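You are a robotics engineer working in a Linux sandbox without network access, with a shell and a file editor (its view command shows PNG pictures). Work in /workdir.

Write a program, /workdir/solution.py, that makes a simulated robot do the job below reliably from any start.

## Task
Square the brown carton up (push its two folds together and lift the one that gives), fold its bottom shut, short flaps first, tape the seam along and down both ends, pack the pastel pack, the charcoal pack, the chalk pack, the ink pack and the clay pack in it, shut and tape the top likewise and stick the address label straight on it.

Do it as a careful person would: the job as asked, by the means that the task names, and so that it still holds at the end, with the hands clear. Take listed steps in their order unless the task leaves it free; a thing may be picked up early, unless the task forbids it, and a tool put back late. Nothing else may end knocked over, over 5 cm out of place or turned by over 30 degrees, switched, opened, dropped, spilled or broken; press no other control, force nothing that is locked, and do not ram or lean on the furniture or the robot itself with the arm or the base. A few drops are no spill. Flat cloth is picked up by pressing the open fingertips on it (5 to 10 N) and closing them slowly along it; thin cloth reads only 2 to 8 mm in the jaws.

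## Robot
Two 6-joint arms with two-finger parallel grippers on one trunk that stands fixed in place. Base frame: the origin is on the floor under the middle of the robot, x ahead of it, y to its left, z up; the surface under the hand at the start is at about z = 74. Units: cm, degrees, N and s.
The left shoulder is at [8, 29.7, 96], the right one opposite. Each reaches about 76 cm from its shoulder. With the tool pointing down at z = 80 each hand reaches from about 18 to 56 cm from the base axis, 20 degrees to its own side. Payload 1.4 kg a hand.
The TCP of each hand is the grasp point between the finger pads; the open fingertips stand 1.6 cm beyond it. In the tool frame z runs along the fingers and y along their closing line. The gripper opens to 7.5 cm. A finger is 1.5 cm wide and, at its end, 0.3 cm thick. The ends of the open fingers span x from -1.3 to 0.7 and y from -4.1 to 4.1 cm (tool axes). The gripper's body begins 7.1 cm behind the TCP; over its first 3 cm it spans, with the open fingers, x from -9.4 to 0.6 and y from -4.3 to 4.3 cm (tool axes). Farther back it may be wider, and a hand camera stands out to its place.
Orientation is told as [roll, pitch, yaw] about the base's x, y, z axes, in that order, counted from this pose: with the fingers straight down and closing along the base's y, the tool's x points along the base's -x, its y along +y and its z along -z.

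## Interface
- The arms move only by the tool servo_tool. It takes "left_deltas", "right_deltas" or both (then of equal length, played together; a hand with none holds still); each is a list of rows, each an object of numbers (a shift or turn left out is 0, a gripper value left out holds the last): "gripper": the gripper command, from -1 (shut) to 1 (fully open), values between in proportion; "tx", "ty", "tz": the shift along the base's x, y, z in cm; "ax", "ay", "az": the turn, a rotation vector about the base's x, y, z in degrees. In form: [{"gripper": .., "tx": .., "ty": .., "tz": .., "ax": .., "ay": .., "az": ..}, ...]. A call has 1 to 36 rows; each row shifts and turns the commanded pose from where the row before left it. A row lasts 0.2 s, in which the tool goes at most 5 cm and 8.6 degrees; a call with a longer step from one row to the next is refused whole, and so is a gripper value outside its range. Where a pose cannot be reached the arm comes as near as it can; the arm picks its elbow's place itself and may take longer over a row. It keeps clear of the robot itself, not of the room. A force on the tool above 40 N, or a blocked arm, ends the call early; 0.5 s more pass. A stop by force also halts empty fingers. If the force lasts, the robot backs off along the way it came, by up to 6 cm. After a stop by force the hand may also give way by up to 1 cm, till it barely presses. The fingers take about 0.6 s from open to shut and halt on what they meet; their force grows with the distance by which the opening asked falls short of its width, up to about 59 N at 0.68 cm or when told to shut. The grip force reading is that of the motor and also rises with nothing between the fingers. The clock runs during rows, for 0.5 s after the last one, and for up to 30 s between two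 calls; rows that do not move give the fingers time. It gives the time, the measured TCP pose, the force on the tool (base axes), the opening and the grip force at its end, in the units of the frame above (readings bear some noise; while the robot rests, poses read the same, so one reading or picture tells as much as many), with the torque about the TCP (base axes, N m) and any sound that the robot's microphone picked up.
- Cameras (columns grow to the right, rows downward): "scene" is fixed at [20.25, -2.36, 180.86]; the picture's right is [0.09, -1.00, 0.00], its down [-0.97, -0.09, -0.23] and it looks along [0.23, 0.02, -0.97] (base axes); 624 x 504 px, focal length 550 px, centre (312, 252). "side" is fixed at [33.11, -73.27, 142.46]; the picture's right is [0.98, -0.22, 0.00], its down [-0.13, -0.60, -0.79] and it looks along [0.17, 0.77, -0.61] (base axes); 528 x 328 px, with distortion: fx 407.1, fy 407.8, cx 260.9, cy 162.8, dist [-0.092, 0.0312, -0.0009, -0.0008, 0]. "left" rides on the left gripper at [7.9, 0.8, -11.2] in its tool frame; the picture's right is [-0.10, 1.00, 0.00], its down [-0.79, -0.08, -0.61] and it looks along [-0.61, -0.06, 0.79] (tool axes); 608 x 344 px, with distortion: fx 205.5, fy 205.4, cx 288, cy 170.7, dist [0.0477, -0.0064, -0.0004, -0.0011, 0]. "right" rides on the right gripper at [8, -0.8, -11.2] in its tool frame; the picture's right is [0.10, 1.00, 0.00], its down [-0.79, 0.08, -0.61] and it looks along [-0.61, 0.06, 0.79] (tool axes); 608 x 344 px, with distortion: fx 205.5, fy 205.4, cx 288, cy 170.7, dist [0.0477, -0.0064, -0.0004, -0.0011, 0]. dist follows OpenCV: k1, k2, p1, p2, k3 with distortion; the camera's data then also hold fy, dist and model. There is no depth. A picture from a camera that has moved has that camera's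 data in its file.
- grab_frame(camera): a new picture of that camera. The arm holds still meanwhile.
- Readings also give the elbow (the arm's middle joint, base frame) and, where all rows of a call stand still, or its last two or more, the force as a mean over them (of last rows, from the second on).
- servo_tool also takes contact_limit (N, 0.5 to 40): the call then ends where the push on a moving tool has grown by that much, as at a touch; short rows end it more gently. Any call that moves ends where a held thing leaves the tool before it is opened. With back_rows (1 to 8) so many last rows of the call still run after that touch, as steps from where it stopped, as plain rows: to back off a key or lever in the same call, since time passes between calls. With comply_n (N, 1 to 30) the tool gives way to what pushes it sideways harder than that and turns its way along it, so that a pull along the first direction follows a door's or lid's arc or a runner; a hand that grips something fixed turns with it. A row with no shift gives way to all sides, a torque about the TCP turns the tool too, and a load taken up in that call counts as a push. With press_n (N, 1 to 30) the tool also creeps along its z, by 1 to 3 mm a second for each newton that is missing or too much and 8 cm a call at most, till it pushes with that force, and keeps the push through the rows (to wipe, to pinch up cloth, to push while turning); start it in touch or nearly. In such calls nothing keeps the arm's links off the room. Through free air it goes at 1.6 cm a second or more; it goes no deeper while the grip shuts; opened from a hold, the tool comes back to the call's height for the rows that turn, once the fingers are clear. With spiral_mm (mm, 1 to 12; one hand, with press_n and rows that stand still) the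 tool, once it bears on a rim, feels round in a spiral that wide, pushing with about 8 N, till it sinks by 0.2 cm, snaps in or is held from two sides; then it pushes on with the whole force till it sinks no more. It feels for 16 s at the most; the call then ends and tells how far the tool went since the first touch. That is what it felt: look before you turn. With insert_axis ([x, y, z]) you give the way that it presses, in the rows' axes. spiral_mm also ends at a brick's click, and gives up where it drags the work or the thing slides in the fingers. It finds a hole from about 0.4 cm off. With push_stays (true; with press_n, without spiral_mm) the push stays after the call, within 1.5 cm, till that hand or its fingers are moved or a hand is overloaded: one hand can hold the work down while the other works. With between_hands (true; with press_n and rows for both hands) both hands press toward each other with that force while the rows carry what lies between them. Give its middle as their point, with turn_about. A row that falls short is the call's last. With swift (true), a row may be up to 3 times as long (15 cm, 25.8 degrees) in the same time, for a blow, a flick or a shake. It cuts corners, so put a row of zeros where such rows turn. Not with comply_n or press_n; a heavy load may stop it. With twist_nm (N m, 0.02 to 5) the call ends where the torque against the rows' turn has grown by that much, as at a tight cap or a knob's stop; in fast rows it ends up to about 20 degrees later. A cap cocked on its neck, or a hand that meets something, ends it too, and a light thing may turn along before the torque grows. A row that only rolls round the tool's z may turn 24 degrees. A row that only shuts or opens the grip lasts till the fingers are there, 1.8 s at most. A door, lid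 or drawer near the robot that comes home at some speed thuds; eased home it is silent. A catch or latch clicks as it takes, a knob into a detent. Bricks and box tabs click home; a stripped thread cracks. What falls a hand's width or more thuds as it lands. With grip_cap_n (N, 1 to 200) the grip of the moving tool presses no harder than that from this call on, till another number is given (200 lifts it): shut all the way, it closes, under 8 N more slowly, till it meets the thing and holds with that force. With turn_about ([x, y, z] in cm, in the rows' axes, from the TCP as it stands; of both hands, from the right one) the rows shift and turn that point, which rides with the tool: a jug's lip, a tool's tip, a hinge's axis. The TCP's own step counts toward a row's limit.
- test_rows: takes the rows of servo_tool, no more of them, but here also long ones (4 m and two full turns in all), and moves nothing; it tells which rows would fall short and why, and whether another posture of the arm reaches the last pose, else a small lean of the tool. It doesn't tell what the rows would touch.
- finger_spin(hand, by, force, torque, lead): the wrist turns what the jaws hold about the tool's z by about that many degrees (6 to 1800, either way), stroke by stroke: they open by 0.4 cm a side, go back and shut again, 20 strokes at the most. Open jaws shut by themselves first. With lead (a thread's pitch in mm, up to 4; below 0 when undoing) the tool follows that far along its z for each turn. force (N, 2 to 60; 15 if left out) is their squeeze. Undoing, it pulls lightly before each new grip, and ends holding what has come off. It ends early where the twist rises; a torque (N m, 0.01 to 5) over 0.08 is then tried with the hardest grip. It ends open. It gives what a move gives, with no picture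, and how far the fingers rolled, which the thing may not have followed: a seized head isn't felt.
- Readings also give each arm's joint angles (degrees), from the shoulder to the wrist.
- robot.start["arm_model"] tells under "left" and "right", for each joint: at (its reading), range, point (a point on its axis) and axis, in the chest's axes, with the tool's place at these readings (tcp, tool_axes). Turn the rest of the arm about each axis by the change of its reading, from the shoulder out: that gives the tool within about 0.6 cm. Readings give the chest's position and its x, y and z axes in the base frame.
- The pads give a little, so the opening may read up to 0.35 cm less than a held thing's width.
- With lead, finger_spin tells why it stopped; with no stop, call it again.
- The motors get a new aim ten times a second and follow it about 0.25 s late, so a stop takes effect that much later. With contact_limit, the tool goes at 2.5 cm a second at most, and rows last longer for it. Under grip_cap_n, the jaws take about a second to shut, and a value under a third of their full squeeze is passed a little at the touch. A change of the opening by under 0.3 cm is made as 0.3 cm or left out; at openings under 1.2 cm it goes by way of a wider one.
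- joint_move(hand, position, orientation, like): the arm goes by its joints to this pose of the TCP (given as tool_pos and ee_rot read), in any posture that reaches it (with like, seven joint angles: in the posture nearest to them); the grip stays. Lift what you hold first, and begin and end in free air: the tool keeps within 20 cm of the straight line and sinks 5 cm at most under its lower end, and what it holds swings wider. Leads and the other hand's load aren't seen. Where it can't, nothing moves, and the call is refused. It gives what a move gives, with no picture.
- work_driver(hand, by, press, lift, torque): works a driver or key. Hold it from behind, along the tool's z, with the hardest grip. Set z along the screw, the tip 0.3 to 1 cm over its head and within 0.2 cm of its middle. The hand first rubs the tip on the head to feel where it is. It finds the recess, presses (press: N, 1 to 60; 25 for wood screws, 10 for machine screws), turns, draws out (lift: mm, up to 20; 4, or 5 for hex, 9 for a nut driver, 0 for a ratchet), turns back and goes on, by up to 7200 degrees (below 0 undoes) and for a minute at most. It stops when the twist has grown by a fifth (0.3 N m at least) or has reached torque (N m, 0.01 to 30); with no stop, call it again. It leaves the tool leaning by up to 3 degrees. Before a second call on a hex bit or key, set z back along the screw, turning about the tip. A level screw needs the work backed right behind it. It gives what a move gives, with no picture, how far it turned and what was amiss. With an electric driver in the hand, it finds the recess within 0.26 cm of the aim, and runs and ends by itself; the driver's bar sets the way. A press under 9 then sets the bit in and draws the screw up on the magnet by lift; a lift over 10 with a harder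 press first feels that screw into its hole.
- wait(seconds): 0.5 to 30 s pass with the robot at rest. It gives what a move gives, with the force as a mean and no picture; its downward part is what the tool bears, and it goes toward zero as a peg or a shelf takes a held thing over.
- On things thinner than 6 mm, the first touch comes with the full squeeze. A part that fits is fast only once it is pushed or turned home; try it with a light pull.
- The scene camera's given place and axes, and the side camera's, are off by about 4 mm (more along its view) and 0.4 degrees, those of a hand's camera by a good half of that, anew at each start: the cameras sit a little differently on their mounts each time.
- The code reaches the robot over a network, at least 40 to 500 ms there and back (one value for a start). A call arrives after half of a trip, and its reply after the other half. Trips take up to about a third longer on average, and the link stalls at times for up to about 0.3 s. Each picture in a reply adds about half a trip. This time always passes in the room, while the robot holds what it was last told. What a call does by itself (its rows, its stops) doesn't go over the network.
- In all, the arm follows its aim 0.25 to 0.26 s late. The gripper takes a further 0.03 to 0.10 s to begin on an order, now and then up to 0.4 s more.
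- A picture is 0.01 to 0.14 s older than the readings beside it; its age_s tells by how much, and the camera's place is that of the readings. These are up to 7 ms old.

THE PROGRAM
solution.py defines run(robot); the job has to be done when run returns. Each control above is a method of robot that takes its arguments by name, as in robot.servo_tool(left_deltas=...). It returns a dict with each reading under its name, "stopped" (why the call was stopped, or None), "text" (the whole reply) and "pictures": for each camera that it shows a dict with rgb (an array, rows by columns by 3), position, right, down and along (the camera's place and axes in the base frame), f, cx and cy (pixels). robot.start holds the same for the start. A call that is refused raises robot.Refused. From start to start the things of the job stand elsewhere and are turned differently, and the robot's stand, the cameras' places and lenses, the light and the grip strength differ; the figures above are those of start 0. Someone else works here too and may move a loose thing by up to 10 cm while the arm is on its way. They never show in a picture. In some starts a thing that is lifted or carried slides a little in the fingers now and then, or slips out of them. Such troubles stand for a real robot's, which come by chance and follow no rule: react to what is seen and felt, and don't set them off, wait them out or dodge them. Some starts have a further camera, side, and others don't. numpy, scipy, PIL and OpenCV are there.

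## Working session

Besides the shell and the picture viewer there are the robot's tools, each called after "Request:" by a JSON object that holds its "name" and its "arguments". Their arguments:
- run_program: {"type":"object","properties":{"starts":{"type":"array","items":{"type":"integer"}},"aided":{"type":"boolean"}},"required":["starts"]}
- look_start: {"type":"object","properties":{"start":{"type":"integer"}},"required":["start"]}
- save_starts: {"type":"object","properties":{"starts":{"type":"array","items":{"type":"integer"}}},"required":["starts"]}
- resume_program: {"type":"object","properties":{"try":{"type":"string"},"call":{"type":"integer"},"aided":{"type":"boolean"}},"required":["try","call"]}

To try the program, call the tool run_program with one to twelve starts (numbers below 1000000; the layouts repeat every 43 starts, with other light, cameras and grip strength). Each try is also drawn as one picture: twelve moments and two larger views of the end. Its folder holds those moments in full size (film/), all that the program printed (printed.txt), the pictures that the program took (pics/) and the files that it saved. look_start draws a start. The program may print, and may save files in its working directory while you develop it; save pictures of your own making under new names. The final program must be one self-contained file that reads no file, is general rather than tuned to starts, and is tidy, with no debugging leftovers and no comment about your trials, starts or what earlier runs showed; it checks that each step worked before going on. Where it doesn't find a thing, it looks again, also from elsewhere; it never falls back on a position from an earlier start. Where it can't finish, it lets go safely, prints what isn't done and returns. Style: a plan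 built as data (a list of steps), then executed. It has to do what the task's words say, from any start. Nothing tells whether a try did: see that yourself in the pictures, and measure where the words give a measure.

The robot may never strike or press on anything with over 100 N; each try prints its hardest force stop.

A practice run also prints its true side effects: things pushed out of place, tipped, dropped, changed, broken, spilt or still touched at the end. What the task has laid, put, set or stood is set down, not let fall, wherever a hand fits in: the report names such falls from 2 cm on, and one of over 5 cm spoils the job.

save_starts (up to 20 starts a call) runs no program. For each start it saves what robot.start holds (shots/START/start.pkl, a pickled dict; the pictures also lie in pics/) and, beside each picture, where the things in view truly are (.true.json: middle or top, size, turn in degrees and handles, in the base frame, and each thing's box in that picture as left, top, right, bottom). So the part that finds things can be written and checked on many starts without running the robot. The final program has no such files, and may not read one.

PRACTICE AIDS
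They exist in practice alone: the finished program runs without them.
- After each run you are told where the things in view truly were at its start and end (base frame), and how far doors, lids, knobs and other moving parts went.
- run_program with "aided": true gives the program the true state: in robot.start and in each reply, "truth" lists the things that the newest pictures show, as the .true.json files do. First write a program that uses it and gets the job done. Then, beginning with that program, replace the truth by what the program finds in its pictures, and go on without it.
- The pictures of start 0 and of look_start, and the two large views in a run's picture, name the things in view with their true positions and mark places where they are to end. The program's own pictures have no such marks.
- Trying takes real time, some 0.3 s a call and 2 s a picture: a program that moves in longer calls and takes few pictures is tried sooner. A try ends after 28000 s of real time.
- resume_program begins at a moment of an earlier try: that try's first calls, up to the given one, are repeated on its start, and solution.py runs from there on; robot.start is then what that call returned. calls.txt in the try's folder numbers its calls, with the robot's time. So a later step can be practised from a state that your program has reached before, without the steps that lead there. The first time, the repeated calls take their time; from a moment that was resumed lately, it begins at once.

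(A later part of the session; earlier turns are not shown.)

```bash
cd /workdir; wc -l parts/*.py; cat solution.py; cat parts/p0_head.py parts/p1_motion.py
```

```text
   94 parts/p0_head.py
  268 parts/p1_motion.py
  148 parts/p2_sight.py
  180 parts/p3_things.py
  222 parts/p4_job.py
  225 parts/p5_square.py
  253 parts/p6_flaps.py
  228 parts/p7_tape.py
  158 parts/p8_packs.py
  102 parts/p9_plan.py
 1878 total
import sys; sys.path.insert(0,'/workdir/dev')
from dv import *
def run(robot):
    with logged():
        if os.getcwd().endswith('39'): g=auto(robot,'099',11); run_plan(g,12,99)
        else: g=auto(robot,'090',8); run_plan(g,9,99)
"""Squares up, tapes, packs, shuts and labels the brown carton.

Lengths are in cm, angles in degrees and forces in N, in the robot's base frame.
A pose is a pair (point, rotation matrix).
"""
import cv2
import numpy as np
from scipy.ndimage import distance_transform_edt, map_coordinates
from scipy.optimize import least_squares, minimize
from scipy.spatial.transform import Rotation

X, Y, Z = np.eye(3)
DOWN = np.diag([-1.0, 1.0, -1.0])
SIDE = {"left": 1, "right": -1}
UNMOVED = (np.zeros(3), np.eye(3))
TABLE = 74.0


class Failed(Exception):
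    """A step did not work. It tells how many steps back the work has to be taken up again."""

    def __init__(self, words, back=0):
        super().__init__(words)
        self.back = back


def vec(*values):
    return np.array(values, float)


def norm(v):
    return np.linalg.norm(v, axis=-1)


def unit(v):
    return v / norm(v)[..., None]


def sin(degrees):
    return np.sin(np.radians(degrees))


def cos(degrees):
    return np.cos(np.radians(degrees))


def heading(v):
    return np.degrees(np.arctan2(v[..., 1], v[..., 0]))


def wrap(degrees, period=360):
    return (degrees + period / 2) % period - period / 2


def turn(axis, degrees):
    return Rotation.from_rotvec(np.multiply.outer(np.radians(degrees), unit(axis))).as_matrix()


def turn_between(a, b):
    return Rotation.from_matrix(b @ a.T).as_rotvec(degrees=True)


def frame(z, x):
    """The rotation whose z axis is z and whose x axis is nearest to x."""
    z = unit(z)
    y = unit(np.cross(z, x))
    return np.stack([np.cross(y, z), y, z], -1)


def at_height(point, z):
    return vec(point[0], point[1], z)


def shifted(pose, by):
    return pose[0] + by, pose[1]


def backed(pose, by):
    """The pose drawn back along its fingers."""
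    return pose[0] - by * pose[1][:, 2], pose[1]


def compose(outer, inner):
    return outer[0] + outer[1] @ inner[0], outer[1] @ inner[1]


def undo(pose):
    return -pose[0] @ pose[1], pose[1].T


def placing(spot, point, rotation):
    """The pose that puts a spot given in tool axes on a point."""
    return point - rotation @ spot, rotation


# ---------------------------------------------------------------- the arms

UPPER_ARM, FOREARM, WRIST, HAND, HAND_OFFSET, ELBOW_KINK = 26.4, 25.22, 7.4, 16.63, 4.4, 13.76
JOINT_LOW, JOINT_HIGH = vec(-148, -88, 27, -88, 2, -118), vec(173, 118, 175, 88, 178, 118)
JOINT_STIFFNESS = vec(80, 80, 80, 10, 10, 10) * 100
OPEN, NO_LOAD = 7.5, np.zeros((0, 4))


def arm_base(hand):
    return vec(6, 30 * SIDE[hand], 96)


def forward(hand, q):
    """Tool point, tool axes and the chain shoulder, elbow, wrist, hand for joint angles (..., 6)."""
    s = SIDE[hand]
    q1, q2, q3, q4, q5, q6 = (q[..., i, None] for i in range(6))
    out = cos(q1) * X - s * sin(q1) * Y
    side = np.cross(Z, out)
    shoulder = arm_base(hand) + 2 * out
    elbow = shoulder + UPPER_ARM * (sin(q2) * out + cos(q2) * Z)
    wrist = elbow + FOREARM * (sin(q2 + q3 - ELBOW_KINK) * out + cos(q2 + q3 - ELBOW_KINK) * Z)
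    link = sin(q2 + q3 + q4) * out + cos(q2 + q3 + q4) * Z
    root = wrist + WRIST * link
    z = sin(q5) * link - s * cos(q5) * side
    across = sin(q5) * side + s * cos(q5) * link
    y = cos(q6) * across - s * sin(q6) * np.cross(z, across)
    x = np.cross(y, z)
    return root + HAND * z + HAND_OFFSET * x, np.stack([x, y, z], -1), (shoulder, elbow, wrist, root)


def inverse(hand, point, rotation):
    """Joint angles for poses, and their margin in degrees; an arm near full stretch has little margin, too."""
    s = SIDE[hand]
    x, y, z = (rotation[..., i] for i in range(3))
    d = point - HAND * z - HAND_OFFSET * x - arm_base(hand)
    out = unit(d * (1, 1, 0))
    side = np.cross(Z, out)
    swing = np.degrees(np.arcsin(np.clip((z * side).sum(-1), -1, 1)))
    pitch = np.degrees(np.arctan2(-z[..., 2], (z * out).sum(-1)))
    link = cos(pitch)[..., None] * out - sin(pitch)[..., None] * Z
    u, v = (d * out).sum(-1) - 2 - WRIST * cos(pitch), d[..., 2] + WRIST * sin(pitch)
    span = np.hypot(u, v)
    bend = np.degrees(np.arccos(np.clip((span ** 2 - UPPER_ARM ** 2 - FOREARM ** 2) / (2 * UPPER_ARM * FOREARM), -1, cos(14.5))))
    q2 = np.degrees(np.arctan2(u, v) - np.arctan2(FOREARM * sin(bend), UPPER_ARM + FOREARM * cos(bend)))
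    q3 = bend + ELBOW_KINK
    across = cos(swing)[..., None] * side - sin(swing)[..., None] * link
    roll = np.degrees(np.arctan2((np.cross(across, y) * z).sum(-1), (across * y).sum(-1)))
    q = np.stack([-s * heading(d), q2, q3, pitch - q2 - q3 + 90, 90 + s * swing, -s * roll], -1)
    slack = UPPER_ARM + FOREARM - span
    return q, np.minimum(np.minimum(q - JOINT_LOW, JOINT_HIGH - q).min(-1), 2.5 * (slack - 0.4))


def stacked(poses):
    return np.array([pose[0] for pose in poses]), np.array([pose[1] for pose in poses])


def truly(hand, q, errors):
    """The pose of an arm that reads these joint angles, given the errors of its six joints and of its place."""
    return shifted(forward(hand, q + errors[:6]), errors[6:])


def commands(hand, poses, errors):
    """What to ask of an arm with these errors; at a joint's limit, the tool's turn gives way."""
    points, rotations = stacked(poses)
    for _ in range(3):
        q = np.clip(inverse(hand, points - errors[6:], rotations)[0] - errors[:6], JOINT_LOW + 1, JOINT_HIGH - 1)
        rotations = truly(hand, q, errors)[1]
    return list(zip(*forward(hand, q)[:2]))


def pushing(hand, pose, spot, force):
    """The aim with which the soft joints bring a spot of the tool to bear with this force at this pose."""
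    q = inverse(hand, *pose)[0]
    point, rotation, _ = forward(hand, q + np.vstack([np.zeros(6), 0.01 * np.eye(6)]))
    spots = point + rotation @ spot
    torque = (spots[1:] - spots[0]) @ force / np.radians(0.01)
    return forward(hand, np.clip(q + np.degrees(torque / JOINT_STIFFNESS), JOINT_LOW + 1, JOINT_HIGH - 1))[:2]


def bearing(hand, spot, point, rotation, force):
    """The aim with which a spot of the tool bears on a point with this force."""
    return pushing(hand, placing(spot, point, rotation), spot, force)


def hand_balls(width):
    """Balls (x, y, z, radius) in tool axes that fill the gripper and its camera."""
    finger = [(-0.3, 0.2, 1.0, 0.6), (-0.6, 0.3, -0.8, 1.0), (-2.2, 0.3, -1.0, 0.7), (-0.8, 0.7, -3.2, 1.3),
              (-3.8, 0.5, -3.4, 1.2), (-1.0, 0.9, -5.8, 1.5), (-4.0, 0.8, -5.8, 1.5), (-6.6, 0.6, -6.0, 1.3)]
    balls = [(x, s * (y + width / 2), z, r) for x, y, z, r in finger for s in (-1, 1)]
    balls += [(x, y, -8.8, 1.8) for x in (-1.2, -4.4, -7.6) for y in (-3, 0, 3)]
    balls += [(-4.4, 0, -12.5, 3.3), (1.5, 0, -12, 1.0), (4.5, 0, -12, 1.0), (8.5, 0, -12.2, 2.0)]
    return np.array(balls)


def arm_balls(hand, q, balls):
    """Centres (..., n, 3) and radii (n) of the balls of a whole arm."""
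    point, rotation, (shoulder, elbow, wrist, root) = forward(hand, q)
    motor = root + 5.2 * np.cross(unit(root - wrist), unit(np.cross(Z, wrist - arm_base(hand))))
    links = [elbow + f * (wrist - elbow) for f in (0, 0.25, 0.5, 0.75, 1)] + [root, motor, (shoulder + elbow) / 2]
    tool = point[..., None, :] + balls[:, :3] @ np.swapaxes(rotation, -1, -2)
    return np.concatenate([np.stack(links, -2), tool], -2), np.r_[5, 4, 3.6, 3.6, 4, 4, 3.4, 4.5, balls[:, 3]]


def block(centre, half, rotation=np.eye(3)):
    return vec(*centre), rotation, vec(*half)


def block_distance(solid, points):
    centre, rotation, half = solid
    d = np.abs((points - centre) @ rotation) - half
    return norm(np.maximum(d, 0)) + np.minimum(d.max(-1), 0)


def part_way(a, b, share):
    return a[0] + share * (b[0] - a[0]), Rotation.from_rotvec(share * turn_between(a[1], b[1]), degrees=True).as_matrix() @ a[1]


class Rig:
    """Moves the arms, and knows what they must keep clear of."""

    def __init__(self, robot):
        self.robot, self.reading = robot, robot.start
        self.errors = dict.fromkeys(SIDE, np.zeros(9))
        self.aim, self.asked = ({hand: self.read_pose(hand) for hand in SIDE} for _ in range(2))
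        self.load = dict.fromkeys(SIDE, NO_LOAD)
        self.solids = {"table": block((80, 0, TABLE - 5), (70, 120, 5)), "mount": block((-5, 0, 86), (20, 45, 3)),
                       "mast": block((-4, 0, 130), (3, 3, 45))}
        self.random = np.random.default_rng(0)

    def read_pose(self, hand):
        rotation = Rotation.from_euler("xyz", self.reading[hand + "_ee_rot"], degrees=True).as_matrix()
        return vec(*self.reading[hand + "_tool_pos"]), rotation @ DOWN

    def corrected(self, hand, pose):
        return truly(hand, inverse(hand, *pose)[0], self.errors[hand])

    def pose(self, hand):
        return self.corrected(hand, self.read_pose(hand))

    def spot(self, hand, spot):
        point, rotation = self.pose(hand)
        return point + rotation @ spot

    def width(self, hand):
        return self.reading[hand + "_width"]

    def force(self, hand):
        return vec(*self.reading[hand + "_force"])

    def call(self, control, **arguments):
        reply = getattr(self.robot, control)(**arguments)
        if "left_tool_pos" in reply:
            self.reading = reply
        return reply

    def wait(self, seconds):
        self.call("wait", seconds=seconds)

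    def play(self, paths, widths=None, hold=0, may_stop=False, **options):
        """Runs the hands through lists of poses, a row each. Where they may stop, it tells why they did."""
        count = max(len(path) for path in paths.values()) + hold
        paths = {hand: path + path[-1:] * (count - len(path)) for hand, path in paths.items()}
        for first in range(0, count, 36):
            deltas = {}
            for hand, path in paths.items():
                rows = deltas[hand + "_deltas"] = []
                for pose in commands(hand, path[first:first + 36], self.errors[hand]):
                    shift, spin = pose[0] - self.asked[hand][0], turn_between(self.asked[hand][1], pose[1])
                    share = 1 / max(1, norm(shift) / 4.95, norm(spin) / 8.5)
                    rows.append(dict(zip(("tx", "ty", "tz", "ax", "ay", "az"), (share * np.r_[shift, spin]).round(4).tolist())))
                    self.asked[hand] = part_way(self.asked[hand], pose, share)
                self.aim[hand] = path[-1]
                if first == 0 and hand in (widths or {}):
                    rows[0]["gripper"] = float(np.clip(2 * widths[hand] / OPEN - 1, -1, 1))
            reply = self.call("servo_tool", **deltas, **options)
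            stop = reply["stopped"] or ("out of reach" if "out of reach" in reply["text"] else None)
            if stop:
                for hand in paths:
                    self.aim[hand], self.asked[hand] = self.pose(hand), self.read_pose(hand)
                if may_stop:
                    return stop
                raise Failed(f"the move was stopped: {stop}")
        return None

    def follow(self, ways, speed=3.0, spin=7.0, **options):
        """Moves the hands together on straight lines through lists of poses."""
        paths = {hand: [self.aim[hand]] for hand in ways}
        for goals in zip(*ways.values()):
            count = 1
            for hand, goal in zip(ways, goals):
                last = paths[hand][-1]
                joints = np.abs(inverse(hand, *goal)[0] - inverse(hand, *last)[0]).max()
                count = max(count, norm(goal[0] - last[0]) / speed, norm(turn_between(last[1], goal[1])) / spin, joints / 9)
            for hand, goal in zip(ways, goals):
                last = paths[hand][-1]
                paths[hand] += [part_way(last, goal, share) for share in np.linspace(0, 1, int(count + 1.9999))[1:]]
        return self.play({hand: path[1:] for hand, path in paths.items()}, **options)

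    def line(self, hand, *poses, width=None, **options):
        return self.follow({hand: poses}, widths=None if width is None else {hand: width}, **options)

    def shift(self, hand, by, **options):
        return self.line(hand, shifted(self.aim[hand], by), **options)

    def grip(self, hand, width, **options):
        if self.line(hand, self.aim[hand], width=width, hold=3, may_stop=True, **options):
            self.wait(0.5)

    def settle(self, hand, point, within=0.2, tries=2):
        """Takes out what friction and load leave between the tool and a point."""
        for _ in range(tries):
            error = point - self.pose(hand)[0]
            if norm(error) > within:
                self.shift(hand, error, hold=1)

    def clearance(self, hand, q, width=None, ignore=(), other=True):
        """The least gap between an arm, with its load, and the solids and the other arm."""
        balls = np.vstack([hand_balls(self.width(hand) if width is None else width), self.load[hand]])
        centres, radii = arm_balls(hand, q, balls)
        gaps = [(block_distance(solid, centres) - radii).min(-1) for name, solid in self.solids.items()
                if not name.startswith(ignore)]
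        if other:
            far = "right" if hand == "left" else "left"
            balls = np.vstack([hand_balls(self.width(far)), self.load[far]])
            others, sizes = arm_balls(far, inverse(far, *self.pose(far))[0], balls)
            squares = (centres ** 2).sum(-1)[..., None] + (others ** 2).sum(-1) - 2 * centres @ others.T
            gaps.append((np.sqrt(np.maximum(squares, 0)) - radii[:, None] - sizes).min((-1, -2)) - 1)
        return np.min(gaps, 0)

    def route(self, hand, goal, width, ignore):
        """Joint angles through which an arm gets to a pose with room to spare."""
        (start, _), (end, margin) = inverse(hand, *self.aim[hand]), inverse(hand, *goal)
        if margin < 0:
            raise Failed(f"the {hand} arm cannot reach {goal[0].round()}")
        ends = self.clearance(hand, np.array([start, end]), width, ignore)
        f = np.linspace(0, 1, 25)
        wanted = np.minimum(3, np.minimum(ends[0] - 0.3 + 8 * f, ends[1] - 0.3 + 8 * (1 - f)))
        mix = np.array([np.interp(f, (0, 1 / 3, 2 / 3, 1), row) for row in np.eye(4)]).T
        best, cost, spread = start + np.linspace(0, 1, 4)[:, None] * (end - start), np.inf, 0
        for spread in (0, 15, 25, 25, 15, 30, 10, 20, 10, 30, 10, 5):
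            ways = best + np.zeros((60 if spread else 1, 1, 1))
            ways[:, 1:3] += spread * self.random.normal(size=(len(ways), 1, 6)) * (0.7, 1, 1, 1, 1, 0.5)
            ways[:, 1:3] += spread * self.random.normal(size=(len(ways), 2, 6)) * 0.4
            ways[:, 1:3] = np.clip(ways[:, 1:3], JOINT_LOW + (5, 60, 32, 2, 8, 0), JOINT_HIGH - (5, 5, 4, 2, 8, 0))
            lack = np.maximum(wanted - self.clearance(hand, mix @ ways, width, ignore), 0).max(-1)
            costs = 400 * lack + np.abs(np.diff(ways, axis=1)).max(-1).sum(-1)
            if costs.min() < cost:
                best, cost, short = ways[costs.argmin()], costs.min(), lack[costs.argmin()]
            if short < 0.2:
                break
        if short > 2:
            raise Failed(f"the {hand} arm finds no free way to {goal[0].round()}")
        return best

    def travel(self, hand, goal, width=None, ignore=(), speed=4.6, spin=8.0, hold=0):
        """Moves a hand through free air, round what is in the way."""
        way = self.route(hand, goal, None if width is None else max(width, self.width(hand)), ignore)
        f = np.linspace(0, 3, 241)
        q = np.array([np.interp(f, range(4), joint) for joint in way.T]).T
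        points, rotations, _ = forward(hand, q)
        spins = Rotation.from_matrix(rotations[1:] @ np.swapaxes(rotations[:-1], 1, 2)).magnitude()
        rows = np.max([norm(np.diff(points, axis=0)) / speed, np.degrees(spins) / spin, np.abs(np.diff(q, axis=0)).max(1) / 10], 0)
        rows = np.r_[0, np.cumsum(rows * np.interp(f[1:], (0, 0.3, 2.6, 3), (1.6, 1, 1, 1.8)) + 1e-6)]
        marks = np.interp(np.linspace(0, rows[-1], int(rows[-1]) + 2)[1:], rows, f)
        points, rotations, _ = forward(hand, np.array([np.interp(marks, range(4), joint) for joint in way.T]).T)
        self.play({hand: list(zip(points, rotations))}, None if width is None else {hand: width}, hold)
```

```bash
cd /workdir; cat parts/p6_flaps.py
```

```text
# ---------------------------------------------------------------- the flaps

FACE = vec(0.4, 0, 1.6)


def other(hand):
    return "right" if hand == "left" else "left"


def short_grip(job, depth):
    """The left hand's pose on the upright short flap at its end."""
    along, across = axes(job.places["carton"])
    rotation = frame(sin(28) * across - cos(28) * Z, -across)
    point = at_height(job.places["carton"], job.crease + 3) + HALF_LONG * along + 0.5 * across
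    return backed(placing(TIP, point, rotation), (4.5 - depth) / cos(28))


def long_grip(job, depth):
    """The right hand's pose on the upright near long flap."""
    along, across = axes(job.places["carton"])
    lean = 44 - 1.3 * depth
    point = at_height(job.places["carton"], job.crease + 7.85 - depth) + (0.6 * depth - 9.7) * along - HALF_SHORT * across
    return placing(TIP, point, frame(sin(lean) * along - cos(lean) * Z, -along))


def hold_flap(job, hand, grip):
    """Holds the carton still by an upright flap."""
    if hand in job.anchors:
        return
    if not job.anchors:
        job.find("carton")
    for _ in range(3):
        job.travel(hand, grip(job, -2), width=5, hold=1)
        if job.anchors or not job.moved("carton"):
            break
    job.line(hand, shifted(grip(job, 4.5), job.aim[hand][0] - job.pose(hand)[0]), speed=2, hold=1)
    job.settle(hand, grip(job, 4.5)[0], 0.3, 1)
    job.grip(hand, 0, grip_cap_n=200)
    dbg(job, "hold", hand, job.width(hand), "truth")
    if not 0.1 < job.width(hand) < 1:
        raise Failed("the fingers missed the flap")
    job.anchors.add(hand)


def leave_flap(job, hand, grip):
    if hand in job.anchors:
        job.grip(hand, 5)
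        job.line(hand, grip(job, -2))
        job.anchors.remove(hand)


def along_crease(job, hand):
    """Tool axes with the fingers leant in from a hand's end of the carton, parallel to its long walls."""
    end = SIDE[hand] * axes(job.places["carton"])[0]
    return turn(end, -5 * (hand == "left")) @ frame(-sin(53) * end - cos(53) * Z, end)


class Bender:
    """Pushes a flap over with shut fingertips. It feels where they are, and adapts its push so that they do not slide."""

    # How far to bend, the first force, the angle by which the flap may run ahead, the fingertips' distance from the crease
    # at first and at last, how far beyond that they may be aimed, and by what angle the push gets steeper than the flap.
    WAYS = {"left": (153, 6, 6, (5.8, 5.8), 1.4, 0), "right": (153, 6, 6, (5.8, 5.8), 1.4, 0),
            "far": (60, 9, 0, (5.7, 4.3), 0.5, 20), "near": (72, 9, 0, (5.5, 5.2), 0.7, 0)}

    def __init__(self, job, name):
        self.job, self.name, self.short, self.hand = job, name, name in SIDE, {"far": "left", "near": "right"}.get(name, name)
        self.until, self.force, self.lead, self.radii, self.farthest, self.steeper = self.WAYS[name]
        self.along, self.across = axes(job.places["carton"])
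        self.end = SIDE[self.hand] * self.along
        self.out, self.edge = (self.end, self.across) if self.short else (SIDE[self.hand] * self.across, self.end)
        self.hinge = at_height(job.places["carton"], job.crease)
        self.hinge += HALF_LONG * self.out if self.short else HALF_SHORT * self.out + 0.8 * self.end + 0.35 * Z
        self.angle, self.farther, self.aside, self.drift = job.flaps[name], 0, 0, 0 * Z

    def flap(self, angle):
        return cos(angle) * Z - sin(angle) * self.out

    def radius(self, angle):
        return np.interp(angle, (25, 70), self.radii)

    def contact(self, angle):
        """The tool's axes, and the spot of it that touches."""
        if not self.short:
            return along_crease(self.job, self.hand), FACE
        lean, spin = np.interp(angle, (0, 60, 80, 100, 130, 160), (28, 34, 38, 40, 28, 12)), np.interp(angle, (15, 60), (0, 90))
        rotation = turn(self.along, -10) @ frame(-sin(lean) * self.end - cos(lean) * Z, sin(spin) * self.end - cos(spin) * self.across)
        return rotation, vec(0.4 * sin(spin), 0, 1.6)

    def aim(self, angle, force=0, off=0, held_as=None):
        rotation, spot = self.contact(angle if held_as is None else held_as)
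        point = self.hinge + self.drift + self.aside * self.edge
        point += (self.radius(angle) + self.farther) * self.flap(angle) - (0.3 + off) * self.flap(angle + 90)
        return bearing(self.hand, spot, point, rotation, force * self.flap(angle + 90 + np.interp(angle, (48, 70, 90), (0, self.steeper, 0))))

    def feel(self, goal):
        """The flap's angle, and how far the fingertips are from the crease and from their place along it."""
        arm = self.job.spot(self.hand, self.contact(goal)[1]) + 0.3 * self.flap(goal + 90) - self.hinge - self.drift
        return goal + wrap(np.degrees(np.arctan2(-arm @ self.out, arm[2])) - goal), np.hypot(arm @ self.out, arm[2]), arm @ self.edge

    def bend(self, backing, drift):
        """Bends the flap step by step, and tells whether it got there.

        The other hand takes the push: backing gives its aim for a level force, and drift how far the carton has given way.
        """
        job, hand, force, before = self.job, self.hand, self.force, self.aim(self.angle, off=2.7)
        job.travel(hand, before, width=0, hold=1)
        job.settle(hand, before[0], 0.3, 1)
        lag = (job.aim[hand][0] - before[0]) * self.short
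        self.farther, self.aside = lag @ self.flap(self.angle), lag @ self.edge
        steps = [(self.angle, 0), (self.angle + 15, 0.6 * force), (self.angle + 25, force)]
        for _ in range(24):
            job.follow({hand: [self.aim(*step) for step in steps], other(hand): [backing(push * cos(angle)) for angle, push in steps]},
                       speed=1.2, spin=5)
            self.drift, goal = drift(), steps[-1][0]
            self.angle, reach, astray = self.feel(goal)
            dbg(job, self.name, round(goal), round(self.angle), reach, astray, force, self.farther, self.drift @ self.out, *["truth"] * (not self.short))
            if not 2.8 < reach < 7.7:
                break
            job.flaps[self.name] = max(job.flaps[self.name], 0.62 * self.angle - 3)
            if self.angle > self.until:
                return True
            force = np.clip(force + 0.12 * (goal + self.lead - self.angle), 3, 13)
            self.farther = np.clip(self.farther + 0.4 * (self.radius(self.angle) - reach), -1.2, self.farthest)
            self.aside = np.clip(self.aside - 0.5 * astray, -1.5, 1.5) * self.short
            steps = [(min(self.angle + 10, self.until + 5), force)]
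        return False

    def bend_against_pinch(self):
        job, anchor = self.job, other(self.hand)
        rest, origin = job.aim[anchor], job.pose(anchor)[0]
        bent = self.bend(lambda push: pushing(anchor, rest, 0 * Z, 0.6 * push * self.out), lambda: (job.pose(anchor)[0] - origin) * (1, 1, 0))
        job.line(anchor, rest)
        return bent

    def finish(self, bent):
        """Holds the bent flap till its crease has set, a long one pressed flat, and lets it spring back."""
        job = self.job
        if bent and not self.short:
            job.line(self.hand, self.aim(90, 12), speed=1.2)
            bent = abs(job.spot(self.hand, FACE)[2] - job.crease - LID) < 1.5
            job.flaps[self.name] = 50
        job.wait(3 if self.short else 5)
        dbg(job, "bent", vec(*self.feel(self.angle)), "truth")
        self.farther = self.aside = 0
        steps = [(at, off) for at, off in ((130, 0), (100, 0), (75, 1), (55, 2.5)) if at < self.angle] + [(30, 5)]
        job.line(self.hand, *[self.aim(at, off=off, held_as=self.angle) for at, off in steps], speed=2)
        job.note("carton", job.places["carton"])
        if not bent:
            raise Failed(f"the {self.name} flap did not bend far enough")


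def fold(job, name):
    """Folds a flap while the other hand holds an upright one. A short flap is bent far in, and springs back to level."""
    hand = "right" if name == "right" else "left"
    hold_flap(job, other(hand), long_grip if hand == "left" else short_grip)
    leave_flap(job, hand, short_grip)
    bender = Bender(job, name)
    bender.finish(bender.bend_against_pinch())


def behind_wall(job, force=0, off=0, up=0):
    """The aim with which the left hand's shut fingers back the far wall at its crease."""
    along, across = axes(job.places["carton"])
    point = at_height(job.places["carton"], job.crease - 2 + up) + 0.8 * along + (HALF_SHORT + 1.4 + off) * across
    return bearing("left", FACE, point, along_crease(job, "left"), -force * (across + 0.25 * Z))


def fold_last(job):
    """Folds the near long flap while the left hand backs the far wall."""
    if not job.anchors:
        job.find("carton")
    for _ in range(3):
        job.travel("left", behind_wall(job, 0, 2.5, 4), width=0, hold=1)
        if not job.moved("carton"):
            break
    job.line("left", behind_wall(job, 0, 2.5), hold=1, speed=1.5)
    job.settle("left", behind_wall(job, 0, 2.5)[0], 0.3, 1)
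    job.line("left", behind_wall(job), behind_wall(job, 1.5), speed=1, hold=1)
    leave_flap(job, "right", long_grip)
    bender, origin = Bender(job, "near"), job.spot("left", FACE)
    bent = bender.bend(lambda push: behind_wall(job, 0.75 * push), lambda: (job.spot("left", FACE) - origin) @ bender.out * bender.out)
    job.line("left", behind_wall(job), behind_wall(job, 0, 3), behind_wall(job, 0, 3, 6))
    bender.finish(bent)


# ---------------------------------------------------------------- moving the carton between two fingertips

PIVOT_Z = 82.6


class Ends:
    """Holds the carton with shut fingertips on the middles of its end walls."""

    def __init__(self, job, lean, roll, force):
        self.job, self.lean, self.roll, self.force = job, lean, roll, force

    def pose(self, hand, place, z, swing, off=0):
        side = SIDE[hand]
        facing = axes((0, 0, min(place[2], 111 + 11 * side)))[0]
        rotation = turn(facing, -swing) @ leaning(heading(-side * facing), self.lean, -self.roll * side)
        return placing(TIP, at_height(place, z) + (11.7 + off) * side * axes(place)[0], rotation)

    def carry(self, places, z, swing, share=1, speed=1, spin=4, hold=1):
        self.job.follow({hand: [pushing(hand, self.pose(hand, place, z, swing), TIP, 0.45 * Z * (z > 88) - share * self.force * side * axes(place)[0])
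                                for place in places] for hand, side in SIDE.items()}, speed, spin, hold=hold)

    def take(self, z, swing):
        for _ in range(3):
            for hand in SIDE:
                self.job.travel(hand, self.pose(hand, self.job.places["carton"], z, swing, 2.5), width=0, hold=1)
            if not self.job.moved("carton"):
                break
        place = self.job.places["carton"][:3]
        for hand in SIDE:
            self.job.settle(hand, self.pose(hand, place, z, swing, 2.5)[0], 0.25, 1)
        for share in (0, 1):
            self.carry([place], z, swing, share, hold=share)
        return place

    def leave(self, place, z, swing):
        self.job.follow({hand: [self.pose(hand, place, z + up, swing, off) for up, off in ((0, 0), (0, 2.5), (3, 3))] for hand in SIDE}, speed=1.5)
        self.job.note("carton", place)


def steer(job, yaw):
    """Slides and turns the carton to the work place."""
    goal, z = vec(*job.work, yaw), job.crease - 2.5
    ends = Ends(job, np.interp(job.work[0], (41, 43.5), (50, 56)), 10, 5)
    for _ in range(3):
        error = job.find("carton")[:3] - goal
        if norm(error[:2]) < 2.5 and abs(error[2]) < 5:
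            return
        ends.carry(np.linspace(ends.take(z, 10), goal, 6)[1:], z, 10, speed=1.2, hold=2)
        ends.leave(goal, z, 10)
    raise Failed("the carton would not turn")


def turn_over(job):
    """Lifts the carton by its ends, below its middle, so that its shut end swings down."""
    x, ends = max(min(job.work[0], 40), job.front + 9), Ends(job, 42, 70, 7)
    goal = vec(x - 1, max(job.work[1], 1.5 * (x - 40)), 90)
    job.find("carton")
    ends.carry(np.linspace(ends.take(PIVOT_Z, 20), goal, 4)[1:], PIVOT_Z, 20, hold=0)
    for swing, hold in ((20, 1), (-20, 3), (0, 1)):
        ends.carry([goal], 90, swing, spin=5, hold=hold)
    dbg(job, "hung", "truth")
    ends.carry([goal], PIVOT_Z - 0.3, 0, speed=0.8)
    job.crease, job.flaps = UPRIGHT, dict.fromkeys(FLAPS, 0)
    ends.leave(goal, PIVOT_Z, 0)
    job.find("carton")
```

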